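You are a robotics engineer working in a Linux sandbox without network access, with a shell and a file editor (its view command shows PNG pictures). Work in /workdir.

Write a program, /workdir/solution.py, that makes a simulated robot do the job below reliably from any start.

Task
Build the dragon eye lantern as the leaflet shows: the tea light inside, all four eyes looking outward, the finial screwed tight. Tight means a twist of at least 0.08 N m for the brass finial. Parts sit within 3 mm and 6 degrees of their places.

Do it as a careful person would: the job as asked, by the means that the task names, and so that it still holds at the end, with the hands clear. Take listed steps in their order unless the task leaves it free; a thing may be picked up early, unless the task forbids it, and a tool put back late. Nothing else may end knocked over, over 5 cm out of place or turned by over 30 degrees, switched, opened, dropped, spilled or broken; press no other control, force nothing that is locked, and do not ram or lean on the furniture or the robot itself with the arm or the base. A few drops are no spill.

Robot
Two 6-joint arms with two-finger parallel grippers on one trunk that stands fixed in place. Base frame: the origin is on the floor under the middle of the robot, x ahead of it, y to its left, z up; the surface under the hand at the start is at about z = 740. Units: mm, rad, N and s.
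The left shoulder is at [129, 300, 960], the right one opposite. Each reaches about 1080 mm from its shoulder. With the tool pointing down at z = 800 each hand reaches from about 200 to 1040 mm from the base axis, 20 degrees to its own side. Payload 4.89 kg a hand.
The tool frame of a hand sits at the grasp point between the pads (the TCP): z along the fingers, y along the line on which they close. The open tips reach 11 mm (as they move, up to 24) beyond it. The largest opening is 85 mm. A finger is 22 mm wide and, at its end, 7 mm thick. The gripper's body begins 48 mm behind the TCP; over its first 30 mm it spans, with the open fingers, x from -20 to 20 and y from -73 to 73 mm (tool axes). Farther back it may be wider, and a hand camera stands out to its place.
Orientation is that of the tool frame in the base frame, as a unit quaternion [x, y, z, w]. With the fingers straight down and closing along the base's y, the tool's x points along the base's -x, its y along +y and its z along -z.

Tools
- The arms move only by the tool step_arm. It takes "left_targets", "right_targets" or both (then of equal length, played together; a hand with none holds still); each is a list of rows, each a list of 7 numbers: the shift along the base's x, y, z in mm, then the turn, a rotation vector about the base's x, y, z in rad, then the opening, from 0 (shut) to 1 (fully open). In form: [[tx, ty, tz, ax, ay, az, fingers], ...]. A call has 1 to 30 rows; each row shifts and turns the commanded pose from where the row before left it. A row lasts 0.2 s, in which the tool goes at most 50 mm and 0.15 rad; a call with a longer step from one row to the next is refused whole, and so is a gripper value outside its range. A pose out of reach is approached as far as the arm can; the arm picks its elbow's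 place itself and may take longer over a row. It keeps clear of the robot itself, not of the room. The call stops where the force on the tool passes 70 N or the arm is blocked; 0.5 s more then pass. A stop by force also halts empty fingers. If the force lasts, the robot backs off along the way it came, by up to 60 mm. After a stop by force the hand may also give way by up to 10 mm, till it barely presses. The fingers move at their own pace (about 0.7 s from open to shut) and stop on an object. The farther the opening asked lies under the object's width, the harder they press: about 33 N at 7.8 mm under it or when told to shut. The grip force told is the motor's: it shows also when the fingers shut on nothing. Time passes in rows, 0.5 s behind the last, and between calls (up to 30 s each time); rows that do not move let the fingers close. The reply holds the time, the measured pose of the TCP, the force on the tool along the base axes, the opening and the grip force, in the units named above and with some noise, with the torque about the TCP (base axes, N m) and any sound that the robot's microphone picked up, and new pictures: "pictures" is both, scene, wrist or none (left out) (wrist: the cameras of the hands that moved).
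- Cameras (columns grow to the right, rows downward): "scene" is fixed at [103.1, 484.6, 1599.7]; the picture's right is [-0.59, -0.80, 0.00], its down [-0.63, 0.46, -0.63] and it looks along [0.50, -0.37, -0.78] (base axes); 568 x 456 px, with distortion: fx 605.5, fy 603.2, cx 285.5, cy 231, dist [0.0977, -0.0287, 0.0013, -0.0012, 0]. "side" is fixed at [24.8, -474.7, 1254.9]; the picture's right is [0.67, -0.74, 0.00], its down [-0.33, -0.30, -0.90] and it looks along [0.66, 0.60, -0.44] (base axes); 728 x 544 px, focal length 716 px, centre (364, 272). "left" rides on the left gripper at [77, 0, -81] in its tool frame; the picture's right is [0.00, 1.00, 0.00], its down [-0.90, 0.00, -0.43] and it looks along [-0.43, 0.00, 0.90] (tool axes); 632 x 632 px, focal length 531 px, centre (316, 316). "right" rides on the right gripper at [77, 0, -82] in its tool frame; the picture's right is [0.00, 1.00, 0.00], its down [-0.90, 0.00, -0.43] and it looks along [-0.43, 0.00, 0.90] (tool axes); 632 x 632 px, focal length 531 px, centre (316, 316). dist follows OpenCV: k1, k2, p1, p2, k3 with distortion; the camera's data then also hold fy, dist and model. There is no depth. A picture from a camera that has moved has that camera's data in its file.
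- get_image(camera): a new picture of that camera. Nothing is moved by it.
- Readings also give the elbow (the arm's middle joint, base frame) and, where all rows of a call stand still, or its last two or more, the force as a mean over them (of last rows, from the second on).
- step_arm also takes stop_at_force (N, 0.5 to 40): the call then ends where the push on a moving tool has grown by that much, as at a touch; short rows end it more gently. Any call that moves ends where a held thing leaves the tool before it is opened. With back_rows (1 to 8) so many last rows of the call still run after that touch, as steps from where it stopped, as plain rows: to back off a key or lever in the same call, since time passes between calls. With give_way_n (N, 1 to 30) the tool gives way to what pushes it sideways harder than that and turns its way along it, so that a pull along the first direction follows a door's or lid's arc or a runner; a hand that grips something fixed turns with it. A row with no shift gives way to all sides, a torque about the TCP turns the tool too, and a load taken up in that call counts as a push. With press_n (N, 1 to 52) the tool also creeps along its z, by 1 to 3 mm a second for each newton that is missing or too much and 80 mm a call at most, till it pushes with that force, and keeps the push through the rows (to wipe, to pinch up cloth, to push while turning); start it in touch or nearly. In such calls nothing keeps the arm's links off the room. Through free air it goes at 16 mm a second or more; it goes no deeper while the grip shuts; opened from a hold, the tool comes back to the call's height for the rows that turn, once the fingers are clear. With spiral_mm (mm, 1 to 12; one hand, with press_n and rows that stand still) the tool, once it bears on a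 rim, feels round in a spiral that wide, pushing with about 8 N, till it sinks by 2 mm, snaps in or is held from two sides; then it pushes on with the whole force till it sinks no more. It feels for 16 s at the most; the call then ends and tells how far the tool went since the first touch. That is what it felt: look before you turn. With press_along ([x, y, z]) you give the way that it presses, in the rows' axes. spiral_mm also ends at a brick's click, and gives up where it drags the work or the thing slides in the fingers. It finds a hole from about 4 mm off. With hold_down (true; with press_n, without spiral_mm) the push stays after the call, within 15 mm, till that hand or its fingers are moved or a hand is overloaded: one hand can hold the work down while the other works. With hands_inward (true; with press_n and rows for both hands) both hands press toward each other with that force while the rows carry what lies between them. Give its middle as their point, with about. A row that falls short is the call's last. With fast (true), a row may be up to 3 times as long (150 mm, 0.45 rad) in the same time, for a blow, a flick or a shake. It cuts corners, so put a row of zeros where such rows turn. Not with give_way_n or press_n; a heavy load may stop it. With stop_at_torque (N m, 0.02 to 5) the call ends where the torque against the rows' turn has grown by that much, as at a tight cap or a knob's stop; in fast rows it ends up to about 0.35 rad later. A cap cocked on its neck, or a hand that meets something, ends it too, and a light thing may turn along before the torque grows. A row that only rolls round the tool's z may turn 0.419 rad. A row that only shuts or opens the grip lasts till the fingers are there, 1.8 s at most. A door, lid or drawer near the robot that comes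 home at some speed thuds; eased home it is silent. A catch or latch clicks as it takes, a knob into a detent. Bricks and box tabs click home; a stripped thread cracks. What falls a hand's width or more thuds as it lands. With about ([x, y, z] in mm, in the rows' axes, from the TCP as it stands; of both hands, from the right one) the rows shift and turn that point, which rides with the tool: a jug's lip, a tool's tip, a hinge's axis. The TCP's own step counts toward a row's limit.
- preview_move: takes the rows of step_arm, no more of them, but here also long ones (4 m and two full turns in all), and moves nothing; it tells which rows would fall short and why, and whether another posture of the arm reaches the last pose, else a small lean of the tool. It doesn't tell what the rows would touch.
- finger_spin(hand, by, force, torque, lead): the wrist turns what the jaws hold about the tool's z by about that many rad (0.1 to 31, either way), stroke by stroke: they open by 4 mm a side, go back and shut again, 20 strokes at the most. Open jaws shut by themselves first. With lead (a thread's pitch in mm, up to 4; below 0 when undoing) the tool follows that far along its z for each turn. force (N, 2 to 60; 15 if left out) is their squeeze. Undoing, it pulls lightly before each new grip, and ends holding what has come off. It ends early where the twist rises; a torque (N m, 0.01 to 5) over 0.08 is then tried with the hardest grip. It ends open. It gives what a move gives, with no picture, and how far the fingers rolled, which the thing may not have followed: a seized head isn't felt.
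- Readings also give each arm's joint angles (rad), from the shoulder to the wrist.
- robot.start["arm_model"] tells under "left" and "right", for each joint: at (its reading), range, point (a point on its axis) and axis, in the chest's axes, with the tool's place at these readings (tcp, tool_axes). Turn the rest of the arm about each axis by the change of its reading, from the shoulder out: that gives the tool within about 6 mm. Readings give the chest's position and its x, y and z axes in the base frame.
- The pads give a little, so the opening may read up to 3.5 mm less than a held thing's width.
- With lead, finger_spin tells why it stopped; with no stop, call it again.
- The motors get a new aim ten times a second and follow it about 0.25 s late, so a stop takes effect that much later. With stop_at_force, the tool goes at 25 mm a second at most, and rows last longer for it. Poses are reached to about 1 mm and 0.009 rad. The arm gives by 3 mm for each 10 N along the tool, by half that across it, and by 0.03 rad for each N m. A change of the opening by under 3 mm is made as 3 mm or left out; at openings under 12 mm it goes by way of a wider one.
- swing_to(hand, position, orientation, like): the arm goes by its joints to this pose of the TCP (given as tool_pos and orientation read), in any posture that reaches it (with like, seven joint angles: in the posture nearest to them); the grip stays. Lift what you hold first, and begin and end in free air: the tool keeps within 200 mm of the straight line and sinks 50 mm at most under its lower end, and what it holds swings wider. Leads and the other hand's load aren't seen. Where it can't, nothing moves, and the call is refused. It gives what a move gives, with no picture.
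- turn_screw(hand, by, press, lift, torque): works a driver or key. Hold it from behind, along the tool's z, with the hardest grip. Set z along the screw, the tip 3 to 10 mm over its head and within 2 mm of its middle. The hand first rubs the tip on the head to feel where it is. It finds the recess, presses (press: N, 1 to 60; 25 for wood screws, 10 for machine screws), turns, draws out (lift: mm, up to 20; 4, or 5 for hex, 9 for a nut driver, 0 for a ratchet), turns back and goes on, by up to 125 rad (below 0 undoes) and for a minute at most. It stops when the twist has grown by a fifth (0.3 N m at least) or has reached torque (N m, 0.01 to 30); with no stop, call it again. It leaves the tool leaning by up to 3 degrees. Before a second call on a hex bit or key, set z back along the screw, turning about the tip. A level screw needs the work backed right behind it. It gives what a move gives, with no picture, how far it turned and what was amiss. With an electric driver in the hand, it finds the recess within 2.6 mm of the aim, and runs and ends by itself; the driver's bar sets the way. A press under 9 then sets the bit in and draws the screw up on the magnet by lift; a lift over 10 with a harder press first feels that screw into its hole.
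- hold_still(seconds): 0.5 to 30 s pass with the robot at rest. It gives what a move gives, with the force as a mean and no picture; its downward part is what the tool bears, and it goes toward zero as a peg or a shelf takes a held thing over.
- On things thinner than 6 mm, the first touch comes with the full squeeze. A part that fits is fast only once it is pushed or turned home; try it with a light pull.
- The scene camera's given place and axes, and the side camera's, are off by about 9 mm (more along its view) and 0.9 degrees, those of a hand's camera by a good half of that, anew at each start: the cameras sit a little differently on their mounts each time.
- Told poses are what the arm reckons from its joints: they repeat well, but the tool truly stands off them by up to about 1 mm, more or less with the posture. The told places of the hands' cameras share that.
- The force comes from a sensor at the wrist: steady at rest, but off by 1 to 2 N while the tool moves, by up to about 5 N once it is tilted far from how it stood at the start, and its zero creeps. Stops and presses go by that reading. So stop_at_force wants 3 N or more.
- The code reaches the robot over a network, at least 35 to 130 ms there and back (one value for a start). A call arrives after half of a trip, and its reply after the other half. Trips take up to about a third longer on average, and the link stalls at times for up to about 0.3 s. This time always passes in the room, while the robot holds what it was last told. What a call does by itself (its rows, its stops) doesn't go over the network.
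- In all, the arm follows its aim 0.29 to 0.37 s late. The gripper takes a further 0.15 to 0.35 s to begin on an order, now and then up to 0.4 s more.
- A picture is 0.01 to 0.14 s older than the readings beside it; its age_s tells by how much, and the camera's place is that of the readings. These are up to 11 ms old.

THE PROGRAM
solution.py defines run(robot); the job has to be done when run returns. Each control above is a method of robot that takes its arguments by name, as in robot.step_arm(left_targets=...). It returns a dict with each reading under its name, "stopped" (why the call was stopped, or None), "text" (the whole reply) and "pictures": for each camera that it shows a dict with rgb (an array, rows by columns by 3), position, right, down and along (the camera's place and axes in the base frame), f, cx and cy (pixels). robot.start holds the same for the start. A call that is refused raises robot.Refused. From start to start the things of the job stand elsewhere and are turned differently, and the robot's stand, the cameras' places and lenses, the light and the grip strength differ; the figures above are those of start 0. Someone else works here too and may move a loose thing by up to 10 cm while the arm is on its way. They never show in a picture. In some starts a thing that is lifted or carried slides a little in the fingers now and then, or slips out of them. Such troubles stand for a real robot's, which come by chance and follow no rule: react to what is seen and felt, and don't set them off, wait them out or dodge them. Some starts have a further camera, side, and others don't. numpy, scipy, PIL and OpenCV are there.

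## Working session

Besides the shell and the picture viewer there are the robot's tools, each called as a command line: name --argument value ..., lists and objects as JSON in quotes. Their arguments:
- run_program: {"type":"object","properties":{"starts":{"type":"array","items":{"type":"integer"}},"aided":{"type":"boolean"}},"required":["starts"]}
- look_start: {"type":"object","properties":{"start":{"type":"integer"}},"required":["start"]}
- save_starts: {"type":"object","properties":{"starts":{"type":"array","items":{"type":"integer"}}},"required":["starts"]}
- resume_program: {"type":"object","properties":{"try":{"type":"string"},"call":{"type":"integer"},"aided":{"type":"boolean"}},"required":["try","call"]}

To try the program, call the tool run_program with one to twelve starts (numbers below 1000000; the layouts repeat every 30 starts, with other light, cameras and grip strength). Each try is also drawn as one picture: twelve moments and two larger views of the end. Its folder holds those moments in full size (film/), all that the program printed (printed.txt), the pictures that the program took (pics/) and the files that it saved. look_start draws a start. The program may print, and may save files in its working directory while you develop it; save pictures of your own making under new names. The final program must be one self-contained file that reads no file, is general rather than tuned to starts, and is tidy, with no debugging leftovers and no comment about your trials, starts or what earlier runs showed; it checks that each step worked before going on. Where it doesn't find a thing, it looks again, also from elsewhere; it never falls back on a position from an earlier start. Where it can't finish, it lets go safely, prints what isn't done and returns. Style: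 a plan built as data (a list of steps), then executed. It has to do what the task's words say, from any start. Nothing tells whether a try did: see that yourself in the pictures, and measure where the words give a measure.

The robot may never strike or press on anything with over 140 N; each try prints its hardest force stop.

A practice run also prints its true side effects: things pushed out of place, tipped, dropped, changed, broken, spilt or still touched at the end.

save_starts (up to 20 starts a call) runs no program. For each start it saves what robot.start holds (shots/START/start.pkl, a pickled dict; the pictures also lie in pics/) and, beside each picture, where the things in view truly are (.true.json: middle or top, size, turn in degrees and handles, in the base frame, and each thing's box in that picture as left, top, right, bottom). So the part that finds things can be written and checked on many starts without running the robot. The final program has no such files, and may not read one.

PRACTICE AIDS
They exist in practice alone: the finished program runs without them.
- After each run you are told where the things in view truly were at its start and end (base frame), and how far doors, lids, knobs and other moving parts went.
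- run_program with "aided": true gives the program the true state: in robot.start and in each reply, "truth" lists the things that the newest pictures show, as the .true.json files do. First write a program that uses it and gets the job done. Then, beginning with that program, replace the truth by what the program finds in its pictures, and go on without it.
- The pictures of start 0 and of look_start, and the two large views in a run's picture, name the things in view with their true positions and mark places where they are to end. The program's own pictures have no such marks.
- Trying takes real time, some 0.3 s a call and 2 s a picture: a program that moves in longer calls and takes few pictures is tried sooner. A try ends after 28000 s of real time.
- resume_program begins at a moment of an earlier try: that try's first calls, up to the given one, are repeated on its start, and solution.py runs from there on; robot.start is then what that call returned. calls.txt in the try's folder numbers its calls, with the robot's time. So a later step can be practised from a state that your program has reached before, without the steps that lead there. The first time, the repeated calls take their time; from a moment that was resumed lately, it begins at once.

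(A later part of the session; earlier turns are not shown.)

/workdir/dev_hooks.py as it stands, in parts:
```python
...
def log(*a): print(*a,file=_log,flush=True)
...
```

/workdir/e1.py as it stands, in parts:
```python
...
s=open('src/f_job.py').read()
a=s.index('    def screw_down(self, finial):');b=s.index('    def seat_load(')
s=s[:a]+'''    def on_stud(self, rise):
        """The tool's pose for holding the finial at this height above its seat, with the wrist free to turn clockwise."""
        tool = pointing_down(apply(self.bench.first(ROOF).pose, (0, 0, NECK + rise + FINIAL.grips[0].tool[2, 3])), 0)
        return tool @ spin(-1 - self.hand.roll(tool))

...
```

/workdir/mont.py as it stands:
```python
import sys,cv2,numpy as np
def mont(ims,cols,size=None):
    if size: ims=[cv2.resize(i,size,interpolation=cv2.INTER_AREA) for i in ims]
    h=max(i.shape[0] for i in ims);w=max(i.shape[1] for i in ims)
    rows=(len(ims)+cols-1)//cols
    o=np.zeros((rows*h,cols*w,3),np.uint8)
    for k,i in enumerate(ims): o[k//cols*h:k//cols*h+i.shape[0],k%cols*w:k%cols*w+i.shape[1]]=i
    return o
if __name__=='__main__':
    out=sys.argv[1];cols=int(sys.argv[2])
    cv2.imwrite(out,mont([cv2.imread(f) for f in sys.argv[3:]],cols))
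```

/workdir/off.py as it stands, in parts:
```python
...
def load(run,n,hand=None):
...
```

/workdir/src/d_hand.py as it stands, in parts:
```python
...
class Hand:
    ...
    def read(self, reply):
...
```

run_program --starts '[32,33,34,35,36,37,38,39]' --aided true

```text
start 32: the program ran to its end; ended at 965 s after 486 calls; force stops 0; side effects: none; picture: runs/031_start32/film.png
truly, at the start (base frame, mm): lantern base middle [643.0, 141.0, 754.0], turned 105.0 degrees; electric tea light middle [463.0, 102.0, 761.0], turned -141.0 degrees; grooved post middle [471.0, 5.0, 802.0], turned -88.0 degrees; eye pane middle [465.0, 335.0, 793.0], turned -97.0 degrees; grooved post middle [519.0, 6.0, 802.0], turned -88.0 degrees; eye pane middle [514.0, 329.0, 793.0], turned -97.0 degrees; grooved post middle [567.0, 8.0, 802.0], turned -88.0 degrees; eye pane middle [564.0, 323.0, 793.0], turned -97.0 degrees; grooved post middle [615.0, 10.0, 802.0], turned -88.0 degrees; eye pane middle [613.0, 316.0, 793.0], turned -97.0 degrees; lantern roof middle [550.0, -172.0, 772.0], turned -84.0 degrees; brass finial middle [749.0, 293.0, 755.0], turned 67.0 degrees; post holder middle [543.0, 7.0, 753.0], turned -88.0 degrees; pane holder middle [545.0, 325.0, 753.0], turned -97.0 degrees; spacer pillar middle [580.0, -365.0, 776.0], turned -90.0 degrees; leaflet middle [936.0, 34.0, 873.0], turned -81.0 degrees
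truly, at the end (base frame, mm): lantern base middle [643.0, 141.0, 754.0], turned 105.0 degrees; grooved post middle [673.0, 192.0, 802.0], turned -75.0 degrees; eye pane middle [631.0, 185.0, 809.0], turned -165.0 degrees; grooved post middle [592.0, 171.0, 802.0], turned -165.0 degrees; eye pane middle [655.0, 97.0, 809.0], turned 14.0 degrees; grooved post middle [694.0, 111.0, 802.0], turned -75.0 degrees; eye pane middle [687.0, 152.0, 809.0], turned 105.0 degrees; grooved post middle [613.0, 90.0, 802.0], turned -75.0 degrees; eye pane middle [599.0, 130.0, 809.0], turned -75.0 degrees; lantern roof middle [698.0, -80.0, 765.0], turned 116.0 degrees; brass finial middle [749.0, 293.0, 755.0], turned 67.0 degrees; leaflet middle [936.0, 34.0, 873.0], turned -81.0 degrees; post holder middle [540.0, 6.0, 753.0], turned -89.0 degrees; thick washer middle [528.0, -494.0, 759.0], turned -90.0 degrees; thick washer middle [528.0, -448.0, 759.0], turned -90.0 degrees; nylon bush middle [528.0, -402.0, 761.0], turned -90.0 degrees
(test drop of the post)
Trouble: the post slipped out of the fingers.
(test drop of the roof)
Trouble: the roof slipped out of the fingers.
Trouble: the roof is nowhere to be seen.
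Trouble: the roof is nowhere to be seen.
Trouble: the roof is nowhere to be seen.
Trouble: the roof is not where it should be.
Trouble: the roof is not where it should be.
Trouble: the roof is not where it should be.
Trouble: the roof is nowhere to be seen.
Not done: roof, finial

start 33: the program ran to its end; ended at 1761 s after 902 calls; force stops 0; side effects: none; picture: runs/031_start33/film.png
truly, at the start (base frame, mm): lantern base middle [595.0, 206.0, 754.0], turned 68.0 degrees; electric tea light middle [774.0, 55.0, 761.0], turned 93.0 degrees; grooved post middle [548.0, 9.0, 802.0], turned -86.0 degrees; eye pane middle [541.0, 363.0, 793.0], turned -93.0 degrees; grooved post middle [596.0, 13.0, 802.0], turned -86.0 degrees; eye pane middle [591.0, 360.0, 793.0], turned -93.0 degrees; grooved post middle [644.0, 16.0, 802.0], turned -86.0 degrees; eye pane middle [641.0, 357.0, 793.0], turned -93.0 degrees; grooved post middle [692.0, 19.0, 802.0], turned -86.0 degrees; eye pane middle [691.0, 354.0, 793.0], turned -93.0 degrees; lantern roof middle [608.0, -148.0, 772.0], turned -155.0 degrees; brass finial middle [684.0, 475.0, 755.0], turned 95.0 degrees; post holder middle [620.0, 14.0, 753.0], turned -86.0 degrees; pane holder middle [621.0, 358.0, 753.0], turned -93.0 degrees; spacer pillar middle [580.0, -315.0, 776.0], turned -90.0 degrees; puppet eyeball middle [657.0, -330.0, 767.0], turned -90.0 degrees
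truly, at the end (base frame, mm): lantern base middle [595.0, 206.0, 754.0], turned 68.0 degrees; electric tea light middle [595.0, 205.0, 773.0], turned 139.0 degrees; grooved post middle [618.0, 151.0, 802.0], turned -112.0 degrees; eye pane middle [612.0, 248.0, 809.0], turned 158.0 degrees; grooved post middle [600.0, 154.0, 776.0], turned 171.0 degrees; eye pane middle [539.0, 363.0, 793.0], turned -93.0 degrees; grooved post middle [650.0, 229.0, 802.0], turned -112.0 degrees; eye pane middle [639.0, 357.0, 793.0], turned -93.0 degrees; grooved post middle [572.0, 260.0, 802.0], turned -112.0 degrees; eye pane middle [689.0, 355.0, 793.0], turned -93.0 degrees; lantern roof middle [608.0, -148.0, 772.0], turned -155.0 degrees; brass finial middle [684.0, 475.0, 755.0], turned 95.0 degrees; thick washer middle [528.0, -444.0, 759.0], turned -90.0 degrees; post holder middle [620.0, 14.0, 753.0], turned -86.0 degrees; thick washer middle [528.0, -398.0, 759.0], turned -90.0 degrees; centring pin middle [580.0, -435.0, 768.0], turned -90.0 degrees
(test drop of the post)
Trouble: the post slipped out of the fingers.
Trouble: the post is nowhere to be seen.
Trouble: the post is nowhere to be seen.
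Trouble: the post is nowhere to be seen.
Trouble: the arm stopped: a pose is out of reach.
Trouble: the post is nowhere to be seen.
Trouble: the pane does not go in.
Trouble: the pane does not go in.
Trouble: the pane does not go in.
Trouble: the pane does not go in.
Trouble: the pane does not go in.
Trouble: the pane slipped out of the fingers.
Trouble: the pane is nowhere to be seen.
Trouble: the pane is nowhere to be seen.
Not done: pane, roof, finial

start 34: the program ran to its end; ended at 287 s after 106 calls; force stops 0; side effects: none; picture: runs/031_start34/film.png
truly, at the start (base frame, mm): lantern base middle [545.0, 150.0, 754.0], turned 172.0 degrees; electric tea light middle [525.0, -131.0, 761.0], turned 26.0 degrees; grooved post middle [465.0, 3.0, 802.0], turned -82.0 degrees; eye pane middle [442.0, 315.0, 793.0], turned -87.0 degrees; grooved post middle [513.0, 10.0, 802.0], turned -82.0 degrees; eye pane middle [492.0, 318.0, 793.0], turned -87.0 degrees; grooved post middle [560.0, 17.0, 802.0], turned -82.0 degrees; eye pane middle [542.0, 321.0, 793.0], turned -87.0 degrees; grooved post middle [608.0, 24.0, 802.0], turned -82.0 degrees; eye pane middle [591.0, 324.0, 793.0], turned -87.0 degrees; lantern roof middle [660.0, -142.0, 772.0], turned -36.0 degrees; brass finial middle [480.0, 469.0, 755.0], turned -161.0 degrees; post holder middle [536.0, 13.0, 753.0], turned -82.0 degrees; pane holder middle [522.0, 320.0, 753.0], turned -87.0 degrees; spacer pillar middle [530.0, -315.0, 776.0], turned -90.0 degrees; leaflet middle [853.0, 181.0, 873.0], turned -92.0 degrees
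truly, at the end (base frame, mm): lantern base middle [545.0, 150.0, 754.0], turned 172.0 degrees; electric tea light middle [545.0, 150.0, 773.0], turned 20.0 degrees; grooved post middle [469.0, 93.0, 748.0], turned 6.0 degrees; grooved post middle [513.0, 10.0, 802.0], turned -82.0 degrees; eye pane middle [492.0, 318.0, 793.0], turned -87.0 degrees; grooved post middle [560.0, 17.0, 802.0], turned -82.0 degrees; eye pane middle [542.0, 321.0, 793.0], turned -87.0 degrees; grooved post middle [608.0, 24.0, 802.0], turned -82.0 degrees; eye pane middle [591.0, 324.0, 793.0], turned -87.0 degrees; lantern roof middle [660.0, -142.0, 772.0], turned -36.0 degrees; post holder middle [536.0, 13.0, 753.0], turned -82.0 degrees; thick washer middle [478.0, -444.0, 759.0], turned -90.0 degrees; thick washer middle [478.0, -398.0, 759.0], turned -90.0 degrees; centring pin middle [530.0, -435.0, 768.0], turned -90.0 degrees; nylon bush middle [478.0, -352.0, 761.0], turned -90.0 degrees; spacer pillar middle [530.0, -375.0, 776.0], turned -90.0 degrees
(test drop of the post)
Trouble: the post slipped out of the fingers.
Trouble: the post cannot be taken where it lies.
Trouble: the post cannot be taken where it lies.
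Trouble: the post cannot be taken where it lies.
Trouble: the post cannot be taken where it lies.
Trouble: the post cannot be taken where it lies.
Trouble: the post cannot be taken where it lies.
Trouble: the post cannot be taken where it lies.
Not done: post, pane, roof, finial

start 35: the program ran to its end; ended at 814 s after 415 calls; force stops 0; side effects: none; picture: runs/031_start35/film.png
truly, at the start (base frame, mm): lantern base middle [532.0, 196.0, 754.0], turned -173.0 degrees; electric tea light middle [681.0, 69.0, 761.0], turned 97.0 degrees; grooved post middle [461.0, 5.0, 802.0], turned -79.0 degrees; eye pane middle [495.0, 437.0, 793.0], turned -114.0 degrees; grooved post middle [508.0, 14.0, 802.0], turned -79.0 degrees; eye pane middle [540.0, 417.0, 793.0], turned -114.0 degrees; grooved post middle [555.0, 23.0, 802.0], turned -79.0 degrees; eye pane middle [586.0, 396.0, 793.0], turned -114.0 degrees; grooved post middle [602.0, 32.0, 802.0], turned -79.0 degrees; eye pane middle [632.0, 376.0, 793.0], turned -114.0 degrees; lantern roof middle [649.0, -165.0, 772.0], turned 68.0 degrees; brass finial middle [429.0, 199.0, 755.0], turned 0.0 degrees; post holder middle [531.0, 19.0, 753.0], turned -79.0 degrees; pane holder middle [568.0, 404.0, 753.0], turned -114.0 degrees; leaflet middle [877.0, 149.0, 873.0], turned -85.0 degrees
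truly, at the end (base frame, mm): lantern base middle [532.0, 196.0, 754.0], turned -173.0 degrees; grooved post middle [486.0, 233.0, 802.0], turned -83.0 degrees; grooved post middle [579.0, 160.0, 802.0], turned -83.0 degrees; eye pane middle [539.0, 151.0, 809.0], turned 7.0 degrees; grooved post middle [496.0, 149.0, 802.0], turned -83.0 degrees; eye pane middle [487.0, 191.0, 809.0], turned -83.0 degrees; lantern roof middle [532.0, 196.0, 876.0], turned 97.0 degrees; brass finial middle [769.0, 455.0, 749.0], turned -47.0 degrees; leaflet middle [877.0, 149.0, 873.0], turned -85.0 degrees; thick washer middle [478.0, -444.0, 759.0], turned -90.0 degrees; thick washer middle [478.0, -398.0, 759.0], turned -90.0 degrees; centring pin middle [530.0, -435.0, 768.0], turned -90.0 degrees; nylon bush middle [478.0, -352.0, 761.0], turned -90.0 degrees; spacer pillar middle [530.0, -375.0, 776.0], turned -90.0 degrees; bridge bar middle [425.0, -620.0, 744.0], turned -88.0 degrees; nylon bush middle [478.0, -306.0, 761.0], turned -90.0 degrees
(test drop of the finial)
Trouble: the finial slipped out of the fingers.
Trouble: the finial is not where it should be.
Trouble: the finial is not where it should be.
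Trouble: the finial does not sit right in the fingers.
Trouble: the finial is not where it should be.
Trouble: the finial is not where it should be.
Trouble: the finial is not where it should be.
Trouble: the finial slipped out of the fingers.
Not done: finial

start 36: the program ran to its end; ended at 1253 s after 585 calls; force stops 0; side effects: lantern finial was dropped, not set down; lantern pane was dropped, not set down; lantern roof was dropped, not set down; picture: runs/031_start36/film.png
truly, at the start (base frame, mm): lantern base middle [554.0, 111.0, 754.0], turned 159.0 degrees; electric tea light middle [482.0, -194.0, 761.0], turned -114.0 degrees; grooved post middle [511.0, -45.0, 802.0], turned -85.0 degrees; eye pane middle [500.0, 279.0, 793.0], turned -67.0 degrees; grooved post middle [559.0, -41.0, 802.0], turned -85.0 degrees; eye pane middle [546.0, 299.0, 793.0], turned -67.0 degrees; grooved post middle [607.0, -36.0, 802.0], turned -85.0 degrees; eye pane middle [591.0, 319.0, 793.0], turned -67.0 degrees; grooved post middle [655.0, -32.0, 802.0], turned -85.0 degrees; eye pane middle [637.0, 339.0, 793.0], turned -67.0 degrees; lantern roof middle [621.0, -169.0, 772.0], turned 176.0 degrees; brass finial middle [498.0, 436.0, 755.0], turned 103.0 degrees; post holder middle [583.0, -38.0, 753.0], turned -85.0 degrees; pane holder middle [574.0, 311.0, 753.0], turned -67.0 degrees; spacer pillar middle [580.0, -365.0, 776.0], turned -90.0 degrees; nylon bush middle [528.0, -356.0, 761.0], turned -90.0 degrees
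truly, at the end (base frame, mm): lantern base middle [554.0, 112.0, 754.0], turned 158.0 degrees; grooved post middle [577.0, 57.0, 802.0], turned -113.0 degrees; eye pane middle [537.0, 69.0, 809.0], turned -22.0 degrees; grooved post middle [499.0, 89.0, 802.0], turned -113.0 degrees; grooved post middle [531.0, 167.0, 802.0], turned -23.0 degrees; eye pane middle [512.0, 130.0, 809.0], turned 67.0 degrees; lantern roof middle [554.0, 111.0, 876.0], turned 157.0 degrees; brass finial middle [554.0, 111.0, 914.0], turned -8.0 degrees; post holder middle [582.0, -34.0, 753.0], turned -85.0 degrees; leaflet middle [826.0, 90.0, 873.0], turned -95.0 degrees; pane holder middle [574.0, 312.0, 753.0], turned -67.0 degrees; thick washer middle [528.0, -494.0, 759.0], turned -90.0 degrees; thick washer middle [528.0, -448.0, 759.0], turned -90.0 degrees; nylon bush middle [528.0, -402.0, 761.0], turned -90.0 degrees; centring pin middle [580.0, -485.0, 768.0], turned -90.0 degrees; spacer pillar middle [580.0, -425.0, 776.0], turned -90.0 degrees
(test drop of the tea light)
Trouble: the tea light slipped out of the fingers.
(test drop of the post)
Trouble: the post slipped out of the fingers.
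(test drop of the pane)
Trouble: the pane slipped out of the fingers.
Trouble: the pane is not where it should be.
(test drop of the roof)
Trouble: the roof slipped out of the fingers.
(test drop of the finial)
Trouble: the finial slipped out of the fingers.
Trouble: the finial is not where it should be.
The lantern is built; the finial took a twist of 0.29 N m.

start 37: the program ran to its end; ended at 1060 s after 518 calls; force stops 0; side effects: none; picture: runs/031_start37/film.png
truly, at the start (base frame, mm): lantern base middle [650.0, 119.0, 754.0], turned -122.0 degrees; electric tea light middle [698.0, -86.0, 761.0], turned 126.0 degrees; grooved post middle [481.0, -31.0, 802.0], turned -95.0 degrees; eye pane middle [556.0, 321.0, 793.0], turned -78.0 degrees; grooved post middle [529.0, -35.0, 802.0], turned -95.0 degrees; eye pane middle [605.0, 331.0, 793.0], turned -78.0 degrees; grooved post middle [576.0, -39.0, 802.0], turned -95.0 degrees; eye pane middle [654.0, 342.0, 793.0], turned -78.0 degrees; grooved post middle [624.0, -43.0, 802.0], turned -95.0 degrees; eye pane middle [703.0, 352.0, 793.0], turned -78.0 degrees; lantern roof middle [638.0, -234.0, 772.0], turned -152.0 degrees; brass finial middle [504.0, 157.0, 755.0], turned -80.0 degrees; post holder middle [552.0, -37.0, 753.0], turned -95.0 degrees; pane holder middle [635.0, 338.0, 753.0], turned -78.0 degrees; spacer pillar middle [530.0, -365.0, 776.0], turned -90.0 degrees; nylon bush middle [478.0, -356.0, 761.0], turned -90.0 degrees
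truly, at the end (base frame, mm): lantern base middle [651.0, 118.0, 754.0], turned -122.0 degrees; grooved post middle [664.0, 60.0, 802.0], turned -122.0 degrees; eye pane middle [627.0, 79.0, 810.0], turned -32.0 degrees; grooved post middle [592.0, 105.0, 802.0], turned -122.0 degrees; grooved post middle [708.0, 131.0, 802.0], turned -122.0 degrees; eye pane middle [690.0, 94.0, 809.0], turned 58.0 degrees; lantern roof middle [651.0, 118.0, 877.0], turned -122.0 degrees; brass finial middle [651.0, 118.0, 914.0], turned -83.0 degrees; leaflet middle [879.0, 120.0, 873.0], turned -86.0 degrees; post holder middle [552.0, -37.0, 753.0], turned -95.0 degrees; thick washer middle [478.0, -494.0, 759.0], turned -90.0 degrees; thick washer middle [478.0, -448.0, 759.0], turned -90.0 degrees; nylon bush middle [478.0, -402.0, 761.0], turned -90.0 degrees; centring pin middle [530.0, -485.0, 768.0], turned -90.0 degrees; pane holder middle [634.0, 337.0, 753.0], turned -78.0 degrees; spacer pillar middle [530.0, -425.0, 776.0], turned -90.0 degrees
(test drop of the pane)
Trouble: the pane slipped out of the fingers.
Trouble: the pane does not go in.
(test drop of the roof)
Trouble: the roof slipped out of the fingers.
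The lantern is built; the finial took a twist of 0.19 N m.

start 38: the program ran to its end; ended at 893 s after 472 calls; force stops 0; side effects: none; picture: runs/031_start38/film.png
truly, at the start (base frame, mm): lantern base middle [680.0, 147.0, 754.0], turned -73.0 degrees; electric tea light middle [518.0, 54.0, 761.0], turned -107.0 degrees; grooved post middle [589.0, 25.0, 802.0], turned -89.0 degrees; eye pane middle [502.0, 393.0, 793.0], turned -90.0 degrees; grooved post middle [637.0, 25.0, 802.0], turned -89.0 degrees; eye pane middle [552.0, 394.0, 793.0], turned -90.0 degrees; grooved post middle [685.0, 25.0, 802.0], turned -89.0 degrees; eye pane middle [602.0, 394.0, 793.0], turned -90.0 degrees; grooved post middle [733.0, 26.0, 802.0], turned -89.0 degrees; eye pane middle [652.0, 394.0, 793.0], turned -90.0 degrees; lantern roof middle [667.0, -139.0, 772.0], turned 180.0 degrees; brass finial middle [816.0, 274.0, 755.0], turned 110.0 degrees; pane holder middle [583.0, 394.0, 753.0], turned -90.0 degrees; post holder middle [661.0, 25.0, 753.0], turned -89.0 degrees; nylon bush middle [578.0, -306.0, 761.0], turned -90.0 degrees; spacer pillar middle [630.0, -315.0, 776.0], turned -90.0 degrees
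truly, at the end (base frame, mm): lantern base middle [680.0, 147.0, 754.0], turned -73.0 degrees; grooved post middle [628.0, 175.0, 802.0], turned -73.0 degrees; eye pane middle [693.0, 103.0, 809.0], turned 17.0 degrees; grooved post middle [732.0, 119.0, 802.0], turned -74.0 degrees; grooved post middle [652.0, 95.0, 802.0], turned -73.0 degrees; eye pane middle [636.0, 134.0, 809.0], turned -73.0 degrees; lantern roof middle [679.0, 147.0, 877.0], turned -164.0 degrees; brass finial middle [679.0, 147.0, 914.0], turned 91.0 degrees; post holder middle [661.0, 25.0, 753.0], turned -89.0 degrees; leaflet middle [981.0, 124.0, 873.0], turned -87.0 degrees; pane holder middle [582.0, 394.0, 753.0], turned -90.0 degrees; thick washer middle [578.0, -444.0, 759.0], turned -90.0 degrees; thick washer middle [578.0, -398.0, 759.0], turned -90.0 degrees; bridge bar middle [525.0, -620.0, 744.0], turned -88.0 degrees; nylon bush middle [578.0, -352.0, 761.0], turned -90.0 degrees; centring pin middle [630.0, -435.0, 768.0], turned -90.0 degrees
The lantern is built; the finial took a twist of 0.19 N m.

start 39: the program ran to its end; ended at 846 s after 431 calls; force stops 0; side effects: none; picture: runs/031_start39/film.png
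truly, at the start (base frame, mm): lantern base middle [481.0, 170.0, 754.0], turned -66.0 degrees; electric tea light middle [452.0, 0.0, 761.0], turned -98.0 degrees; grooved post middle [528.0, 19.0, 802.0], turned -91.0 degrees; eye pane middle [503.0, 422.0, 793.0], turned -110.0 degrees; grooved post middle [576.0, 18.0, 802.0], turned -91.0 degrees; eye pane middle [549.0, 404.0, 793.0], turned -110.0 degrees; grooved post middle [624.0, 18.0, 802.0], turned -91.0 degrees; eye pane middle [596.0, 387.0, 793.0], turned -110.0 degrees; grooved post middle [672.0, 17.0, 802.0], turned -91.0 degrees; eye pane middle [643.0, 369.0, 793.0], turned -110.0 degrees; lantern roof middle [708.0, -143.0, 772.0], turned -33.0 degrees; brass finial middle [638.0, 255.0, 755.0], turned -45.0 degrees; post holder middle [600.0, 18.0, 753.0], turned -91.0 degrees; pane holder middle [578.0, 394.0, 753.0], turned -110.0 degrees
truly, at the end (base frame, mm): lantern base middle [481.0, 170.0, 754.0], turned -66.0 degrees; electric tea light middle [480.0, 170.0, 773.0], turned -97.0 degrees; grooved post middle [502.0, 225.0, 802.0], turned -66.0 degrees; eye pane middle [463.0, 211.0, 809.0], turned -156.0 degrees; grooved post middle [426.0, 191.0, 802.0], turned -66.0 degrees; eye pane middle [522.0, 188.0, 809.0], turned 114.0 degrees; grooved post middle [537.0, 148.0, 802.0], turned -67.0 degrees; eye pane middle [500.0, 128.0, 809.0], turned 24.0 degrees; grooved post middle [460.0, 114.0, 802.0], turned -66.0 degrees; eye pane middle [439.0, 151.0, 809.0], turned -66.0 degrees; lantern roof middle [511.0, 135.0, 880.0], turned -31.0 degrees; brass finial middle [638.0, 255.0, 755.0], turned -45.0 degrees; thick washer middle [478.0, -444.0, 759.0], turned -90.0 degrees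; thick washer middle [478.0, -398.0, 759.0], turned -90.0 degrees; centring pin middle [530.0, -435.0, 768.0], turned -90.0 degrees; post holder middle [600.0, 18.0, 753.0], turned -91.0 degrees
(test drop of the post)
Trouble: the post slipped out of the fingers.
(test drop of the roof)
Trouble: the roof slipped out of the fingers.
Trouble: the roof is nowhere to be seen.
Trouble: the roof is nowhere to be seen.
Trouble: the roof is nowhere to be seen.
Trouble: the roof is nowhere to be seen.
Trouble: the roof is nowhere to be seen.
Trouble: the roof is nowhere to be seen.
Trouble: the roof is nowhere to be seen.
Not done: roof, finial
```

```bash
cd /workdir; for s in 32 33 34 35 39; do echo "== $s"; grep -A14 DROP runs/031_start$s/log.txt | grep -E "DROP|candid|spot|seated|look" | tail -9 | sed 's/ t=[0-9.]*//; s/  */ /g' | cut -c1-190; grep JUDGE runs/031_start$s/log.txt | cut -c1-250; done
```

```text
== 32
 look 66 call 288 at [549.41 75.01 993.61] rot [-0.19 0.06 -0.16]
 look 67 call 290 at [ 635.03 105.76 1029.16] rot [-15.12 22.05 67.71]
 look 68 call 292 at [ 635.17 44.3 1029.24] rot [ 15.07 22.33 -67.6 ]
 seated roof False None
 candidates roof ['1.37 [693. -86. 740.] 0', '1.37 [685. -90. 740.] 0', '1.36 [692. -86. 740.] 0', '1.32 [688. -94. 740.] 0']
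 candidates roof ['1.80 [684. -91. 740.] 17', '1.77 [693. -90. 736.] 14', '1.68 [690. -96. 736.] 14', '1.67 [688. -95. 745.] 14']
 spot roof False n630 e0.37 t0.38 c0.83 BAD [623.74 74.85 868.68] rot [ 0.25 -0.05 -83.84]
 look 69 call 294 at [ 449.54 400.6 1080.75] rot [-0.17 0.18 -0.04]
 look 70 call 296 at [ 679.45 400.69 1080.03] rot [ 0.16 -0.18 -0.24]
JUDGE light 0.5/-0/0, post 0.5/0/0, post 0.5/0/0, post 0.5/0/0, post 0.5/0/0, pane 1.4/0/0, pane 1.4/-1/0, pane 1.4/0/0, pane 1.4/0/0, roof 253.6/11/136, inial 243.5/-0/0 cpu=205
== 33
 look 27 call 104 at [521.98 111.84 994.28] rot [-0.15 -0.08 0.13]
 look 28 call 106 at [ 607.28 142.14 1028.76] rot [-15.04 22.52 67.59]
 look 29 call 108 at [ 607.58 80.31 1029.3 ] rot [ 15.2 22.1 -67.48]
 seated post False None
 candidates post ['1.30 [584. 122. 740.] 0', '1.19 [582. 122. 740.] 0', '1.18 [583. 124. 740.] 0', '1.17 [583. 124. 740.] 0']
 candidates post ['1.58 [584. 132. 731.] 7', '1.55 [583. 131. 732.] 7', '1.53 [577. 120. 734.] 6', '1.32 [582. 123. 721.] 0']
 spot post False n326 e0.38 t0.38 c0.76 BAD [595.66 110.9 868.23] rot [-0.4 0.06 3.78]
 look 30 call 110 at [ 448.64 399.16 1079.34] rot [ 0.27 -0.04 -0.09]
 look 31 call 112 at [ 679.11 399.08 1079.31] rot [-0.27 -0.02 -0.17]
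JUDGE light 1.1/-0/0, post 0.4/0/0, post 31.9/13/90, post 0.4/0/0, post 0.7/0/0, pane 1.1/-0/0, pane 137.8/109/6, pane 114.5/109/4, pane 133.9/109/5, roof 369.3/-43/0, inial 324.4/-0/0 cpu=350
== 34
DROP post at 0.14 [476.58 24.37 867.94] rot [-0.35 0.08 8.61]
 look 25 call 92 at [402.53 24.75 994.12] rot [-0.05 -0.07 -0.06]
 look 26 call 94 at [ 487.46 56.11 1030.55] rot [-15.14 21.95 67.51]
 look 27 call 96 at [ 488. -5.17 1030.04] rot [ 15.32 21.84 -67.56]
 seated post False None
 candidates post ['0.99 [470. 77. 740.] 0', '0.99 [470. 77. 740.] 0', '0.95 [472. 76. 740.] 0', '0.92 [471. 78. 740.] 0']
 candidates post ['2.28 [462. 143. 746.] 88', '2.19 [461. 143. 748.] 90', '1.65 [464. 131. 750.] 91', '1.50 [474. 63. 724.] 15']
 spot post True n674 e0.89 t0.86 c0.98 [461.44 142.23 746.73] rot [88.9 5.74 8.11]
JUDGE light 0.5/-0/0, post 64.7/14/90, post 105.4/16/0, post 88.0/16/0, post 83.2/16/0, pane 163.9/101/3, pane 138.5/101/3, pane 128.5/101/3, pane 137.1/101/3, roof 330.8/-28/0, inial 361.9/-0/0 cpu=142
== 35
DROP finial at 0.07 [400.62 311.92 866.88] rot [-0.23 0.34 -0.11]
 look 72 call 321 at [326.94 311.62 994.93] rot [ 0.05 0.08 -0.14]
 look 73 call 323 at [ 413.18 343.2 1030.61] rot [-14.9 21.97 67.47]
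 look 74 call 325 at [ 412.8 282.11 1030.15] rot [ 15.03 22.24 -67.69]
 seated finial False None
 candidates finial ['2.11 [394. 205. 740.] 0', '0.00 [481. 188. 740.] 0', '0.00 [472. 410. 740.] 0', '0.00 [551. 372. 740.] 0']
 candidates finial ['2.26 [392. 216. 750.] 88', '2.25 [397. 218. 752.] 81', '2.20 [394. 211. 743.] 32', '2.20 [394. 213. 758.] 131']
 spot finial True n108 e0.66 t0.63 c0.83 [394.56 205.43 740.02] rot [0. 0. 4.26]
JUDGE light 1.5/-0/0, post 0.5/0/0, post 0.9/0/0, post 0.6/0/0, post 0.6/0/0, pane 2.5/0/0, pane 1.3/0/0, pane 2.0/0/0, pane 1.2/0/0, roof 0.5/-0/0, inial 387.5/-0/124 cpu=157
== 39
 look 68 call 297 at [426.39 141.96 994.5 ] rot [-0.02 0.02 -0.13]
 look 69 call 299 at [ 512.61 173.44 1030.85] rot [-15.17 22.29 67.72]
 look 70 call 301 at [ 513.06 111.85 1030.3 ] rot [ 15. 22.1 -67.84]
 seated roof False None
 candidates roof ['0.57 [545. 131. 740.] 0', '0.54 [544. 122. 740.] 0', '0.52 [547. 131. 740.] 0', '0.46 [540. 135. 740.] 0']
 candidates roof ['0.67 [540. 131. 756.] 4', '0.66 [532. 110. 755.] 15', '0.66 [542. 135. 742.] 8', '0.65 [539. 112. 750.] 9']
 spot roof False n524 e0.25 t0.26 c0.83 BAD [500.89 142.58 867.77] rot [ 0.55 -0.13 -33.4 ]
 look 71 call 303 at [ 449.78 400.3 1079.99] rot [-0.17 0.02 -0.17]
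 look 72 call 305 at [ 679.41 399.95 1079.91] rot [ 0.14 -0.06 -0.23]
JUDGE light 1.1/-0/0, post 0.5/0/0, post 0.5/0/0, post 0.9/-1/0, post 0.6/0/1, pane 0.7/0/0, pane 0.7/0/0, pane 1.9/0/1, pane 1.9/0/0, roof 46.2/35/8, inial 238.4/0/0 cpu=169
```

```bash
cd /workdir && cat > t.py <<'EOF'
exec(open('off.py').read())
ims=[]
for R,n in (('32',68),('33',28),('34',26),('35',73),('39',69),('33',29)):
    v=load(f'runs/031_start{R}',n);im=(255*(v.image[...,::-1]/255)**.7).astype(np.uint8).copy();cv2.putText(im,R,(5,20),0,.7,(0,0,255),2);ims.append(im)
cv2.imwrite('v/a.png',mont(ims,3))
EOF
python t.py
```

```text
(no output)
```

View /workdir/v/a.png

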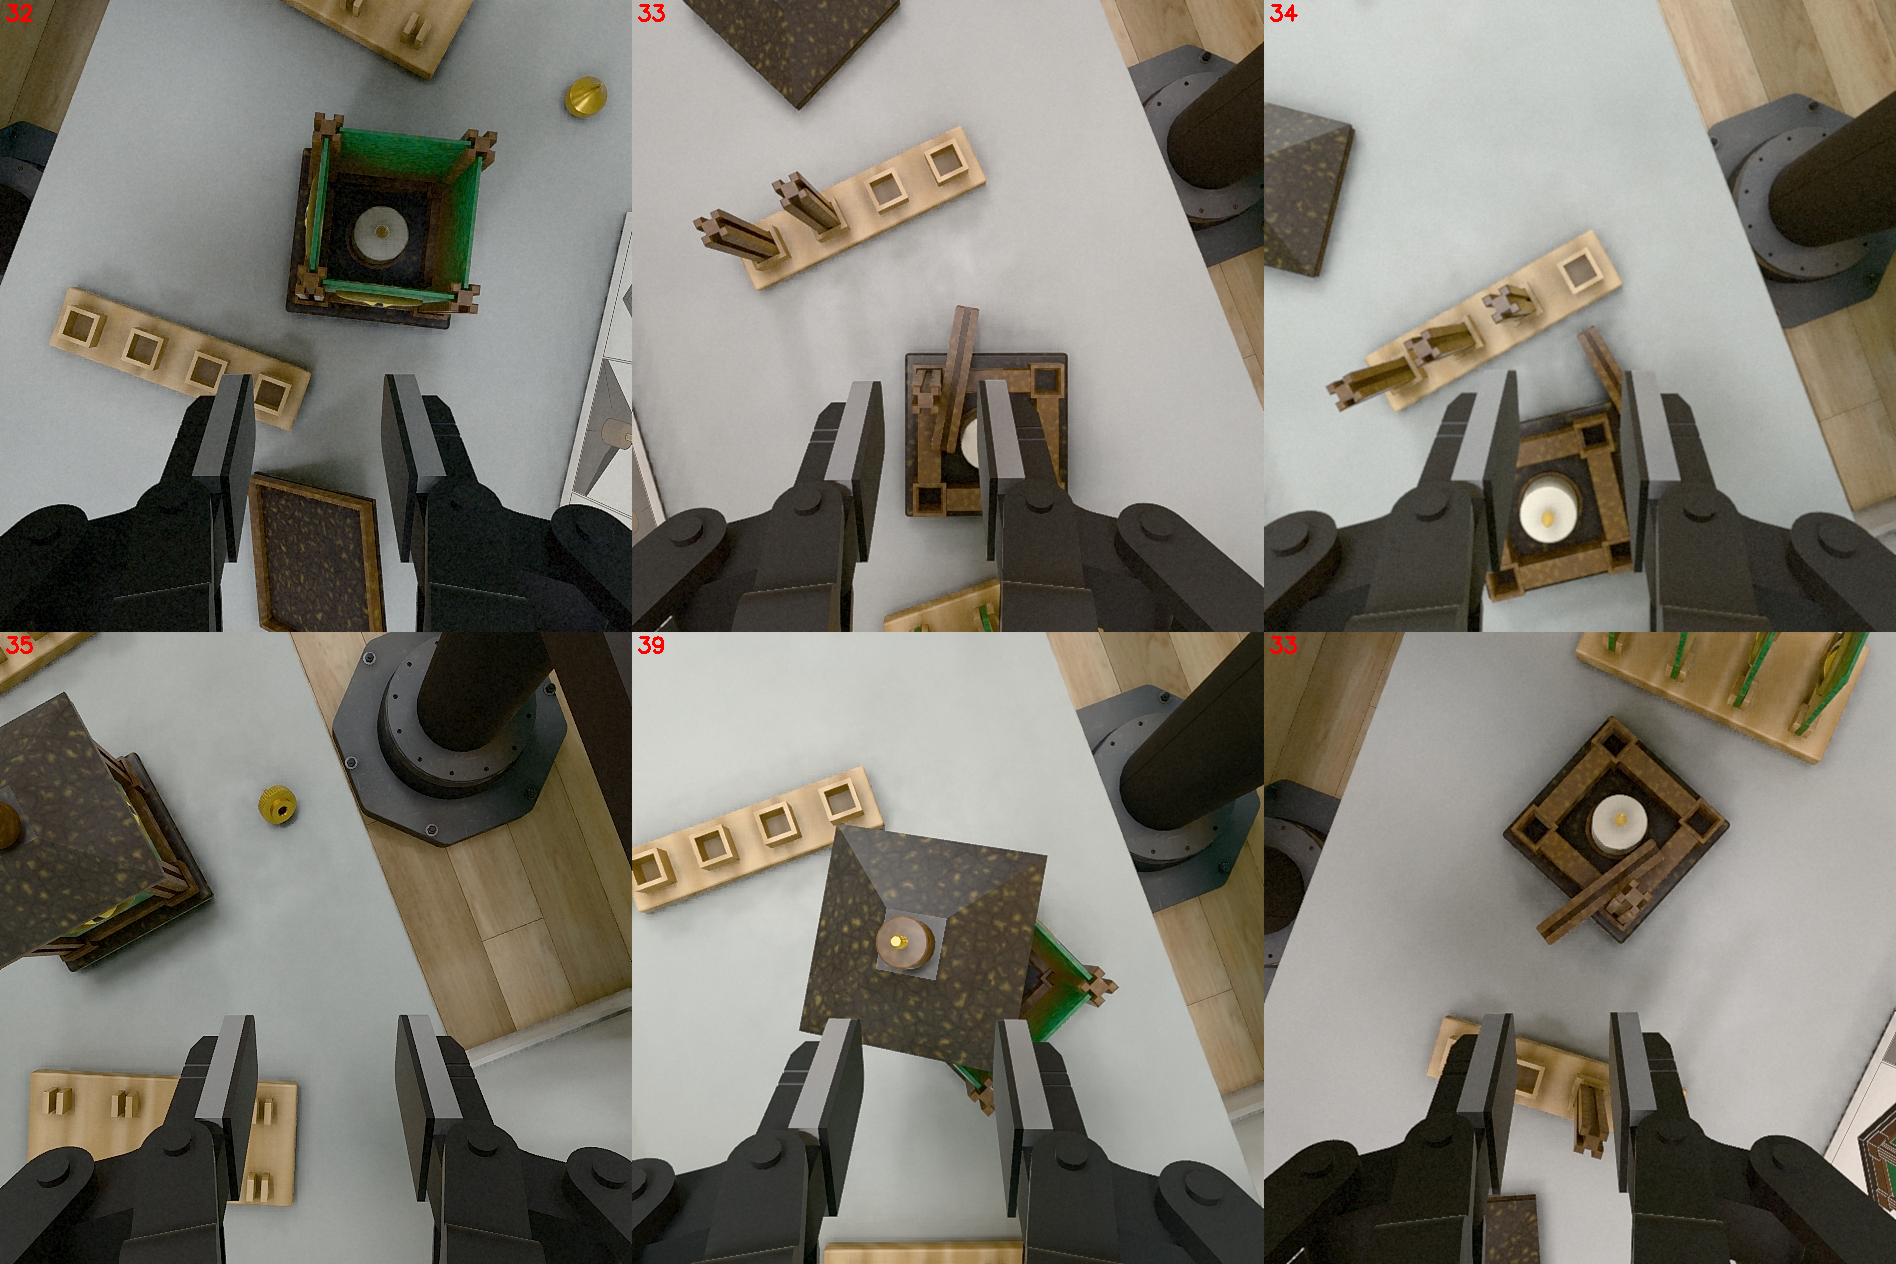

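```bash
cd /workdir && grep -B14 -A3 -m1 "TROUBLE" runs/027_start13/log.txt | sed 's/ t=[0-9.]*//; s/  */ /g' | cut -c1-200; echo; grep -B8 -A3 -m1 "TROUBLE" runs/027_start14/log.txt | sed 's/ t=[0-9.]*//; s/  */ /g' | cut -c1-200;  echo; grep -B6 -A3 -m1 "slipped" runs/024_start6/log.txt | sed 's/  */ /g' | cut -c1-300; echo; grep -B4 -A1 -m1 "slipped" runs/011_start1/log.txt | sed 's/  */ /g' | cut -c1-300; grep -l "left the tool\|leaves the tool\|no longer" runs/*/log.txt runs/*/printed.txt
```

```text
 fit pane n124 e0.73 t0.84 c0.91 [-0.04 -0.08 0.09] [-0.02 -0.14 -0.09]
== call 195 cpu=96
PICK pane [710.05 324.94 751.4 ] rot [ 1.91 -2.86 -101.16] grip [ 0. 0. 88.5] rot [0. 0. 0.]
 look 55 call 197 at [706.04 326.69 893.28] rot [ 1.96 -3.14 -101.18]
 fit pane holder n465 e0.87 t0.87 c0.98 [-0.39 -0.8 -0.13] [ 0. 0. -0.07]
 fit pane n177 e0.88 t0.72 c0.92 [ 0.22 -0.1 0.11] [-0.1 -0.29 -0.01]
 grip -5.0 call 201 p=[705.4 324.7 839.4] F=[-0.7 0.8 0.6] M=[-0.11 -0.1 0.02] w=4.0 gf=22.8 stop=None []
 look 56 call 204 at [705.23 324.73 956.23] rot [ 2.5 -3.01 -100.68]
 load n138 e0.89 t0.72 c0.78 [-0.53 0.46 -0.12] [0.15 0.1 0.21] held [ 0.29 -0.62 88.29] rot [ 0.13 0.14 -0.21]
PUT
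 look 57 call 206 at [553.69 114.19 958.42] rot [ 0.38 -0.49 -84.12]
 load n138 e0.94 t0.92 c0.87 [0.06 0.2 0.4 ] [ 0.01 -0.07 0.06] held [ 0.49 -0.53 87.89] rot [ 0.06 0.15 -0.27]
 fit base n381 e0.82 t0.82 c0.99 [ 0.22 0.45 -0. ] [ 0. 0. -0.09]
 fit post n78 e0.69 t0.46 c0.33 BAD [-0.18 -0.01 -0. ] [-0.01 -0.02 -0.09]
TROUBLE the post is not where it was n78 e0.69 t0.46 c0.33 BAD
FIND post
 look 58 call 209 at [484.63 73.83 994.71] rot [ 0.06 -0.25 -0.34]
 look 59 call 211 at [ 568.93 103.79 1030.59] rot [-15.19 22.22 67.58]

 fit base n1161 e0.77 t0.75 c0.95 [ 0.08 0.51 -0.32] [0. 0. 0.05]
 feel 5N to 776.9 call 42 p=[644.3 213.7 787.9] F=[-0.2 -0.8 -0.3] M=[0.09 0.01 0. ] w=37.1 gf=8.1 stop=row 13 : touch []
 look 16 call 43 at [644.64 213.84 787.89] rot [ 0. 0.09 -41.64]
 load n147 e0.77 t0.75 c0.45 [ 0.1 -0.05 0.12] [-0.15 -0.2 -0. ] held [ 0.72 -0.25 32.11] rot [-0.03 -0.39 0. ]
 look 17 call 46 at [644.87 212.86 900.22] rot [ 0.42 0.23 -41.64]
 load n146 e0.61 t0.58 c0.66 [-0.07 0.06 0.11] [-0.01 -0.04 0. ] held [ 0.82 -0.25 31.99] rot [-0.05 -0.43 0. ]
 fit base n809 e0.81 t0.79 c0.95 [-0.12 -0.7 0.01] [ 0. 0. -0.06]
 look 18 call 49 at [644.41 212.51 806.68] rot [ 0.01 0.58 -41.63]
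TROUBLE the tea light does not sit right in the fingers n146 e0.69 t0.66 c0.49 BAD
SET DOWN
 feel 4N to 766.0 call 54 p=[730.7 -80.6 774.4] F=[ 0.6 -0.5 0.3] M=[0.05 0.08 0.01] w=37.1 gf=7.7 stop=row 13 : touch []
 grip 46 call 55 p=[730.6 -80.6 774.4] F=[ 0.8 0. -0.1] M=[-0.01 0.12 0.02] w=46.4 gf=0.1 stop=None []

 fit finial n79 e0.90 c0.99 [ 0.13 -0.15 0.04] [0. 0. 0.02]
 look 79 call 308 t=630.9 at [498.66 435.94 802.25] rot [-0.14 -0.06 15.27]
 fit finial n124 e0.92 c0.94 [-0.28 -0.06 0.11] [ 0. 0. -0.06]
 grip 18.0 call 312 t=637.9 p=[498.1 436.1 765.5] F=[ 0. -0.2 0.2] M=[0.04 0.02 0. ] w=26.8 gf=38.7 stop=None []
PUT
 MOVE off [-0.24 -0.18 -1.07] [-0.06 -0.12 -0.09] call 314 t=641.3 p=[497.9 435.9 893. ] F=[-0.1 -0.9 0. ] M=[ 0.11 0. -0.01] w=16.9 gf=0.1 stop=row 4 : the held thing left the tool []
TROUBLE <run_path>.Trouble: the finial slipped out of the fingers n124 e0.92 c0.94
 grip 35 call 315 t=642.9 p=[498. 435.8 893.4] F=[-0.1 -0.4 -0.1] M=[ 0.04 0.01 -0.02] w=34.8 gf=0.1 stop=None []
FIND finial
 look 80 call 318 t=646.3 at [424.52 436.4 993.82] rot [-0.05 -0.01 -0. ]

 fit tea light n113 e0.95 c0.96 [ 0.27 -0.64 0.02] [0. 0. 0.01]
 look 12 call 28 t=88.9 at [508.66 -61.44 814.26] rot [ -0.12 0.18 -16.23]
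 fit tea light n162 e0.96 c0.98 [ 0.32 -0.07 0.21] [0. 0. 0.01]
 grip 0 call 32 t=96.1 p=[508.8 -61.2 770.2] F=[0. 0.4 1.6] M=[-0.05 0.03 0.01] w=33.1 stop=None []
TROUBLE <run_path>.Trouble: the tea light slipped out of the fingers n162 e0.96 c0.98
 grip 46 call 33 t=97.6 p=[508.6 -61.2 769.3] F=[-0.1 0.2 0.1] M=[-0.03 -0.01 0.01] w=45.7 stop=None []
runs/015_start1/log.txt
runs/024_start6/log.txt
runs/031_start33/log.txt
runs/007_start0/printed.txt
runs/015_start1/printed.txt
```

```bash
cd /workdir && python - <<'EOF'
import glob,re
# real slides: changes of the load in the fingers
for d in sorted(glob.glob('runs/02[47]_*')+glob.glob('runs/03[01]_*')):
    out=[];kind=None;k=0
    for l in open(d+'/log.txt'):
        if l.startswith('PICK'): kind=l.split()[1];k=0
        m=re.match(r'\s+load n\d+ e([\d.]+).*?\[(.*?)\] \[(.*?)\]',l)
        if m:
            k+=1;s=list(map(float,m[2].split()));r=list(map(float,m[3].split()))
            if abs(s[2])>2.8 or max(map(abs,r))>3: out.append(f'{kind}#{k} z{s[2]:.0f} r{max(map(abs,r)):.0f}')
    print(d[5:],out[:9])
EOF
```

```text
024_start0 ['pane#1 z-6 r0', 'pane#1 z4 r0', 'pane#3 z-3 r0']
024_start1 ['tea#2 z-3 r0', 'post#1 z-7 r0', 'post#2 z-7 r0', 'post#3 z-7 r0', 'post#1 z-7 r1', 'post#2 z-11 r0']
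024_start10 ['post#3 z-3 r0']
024_start5 []
024_start6 ['pane#1 z4 r0', 'pane#1 z4 r0']
024_start7 ['tea#3 z0 r4', 'pane#1 z3 r0', 'pane#2 z3 r3', 'pane#4 z0 r4', 'pane#7 z0 r3']
024_start8 ['pane#6 z-0 r4', 'pane#9 z0 r4', 'pane#10 z-11 r6', 'pane#12 z0 r4', 'pane#13 z0 r4', 'pane#12 z-0 r4', 'pane#13 z0 r4', 'pane#18 z-3 r3']
024_start9 []
027_start1 ['pane#2 z-4 r0']
027_start11 []
027_start12 []
027_start13 ['pane#3 z-3 r0']
027_start14 ['pane#2 z-5 r0']
027_start15 []
027_start16 []
027_start17 ['roof#2 z-2 r4']
027_start18 []
027_start5 []
027_start8 []
027_start9 []
030_start12 []
030_start19 []
030_start20 ['tea#2 z-5 r0', 'pane#1 z-7 r0', 'roof#2 z-4 r2']
030_start21 []
030_start22 []
030_start23 ['pane#8 z4 r12']
030_start24 []
030_start25 ['pane#13 z3 r0', 'pane#16 z0 r11']
030_start26 ['pane#1 z-12 r0', 'pane#1 z-5 r0', 'pane#3 z3 r0']
030_start27 []
030_start28 []
030_start29 ['pane#2 z-7 r0']
031_start32 []
031_start33 ['pane#6 z-7 r0', 'pane#2 z-4 r0', 'pane#20 z-5 r0']
031_start34 []
031_start35 []
031_start36 []
031_start37 ['pane#1 z3 r6']
031_start38 []
031_start39 []
```

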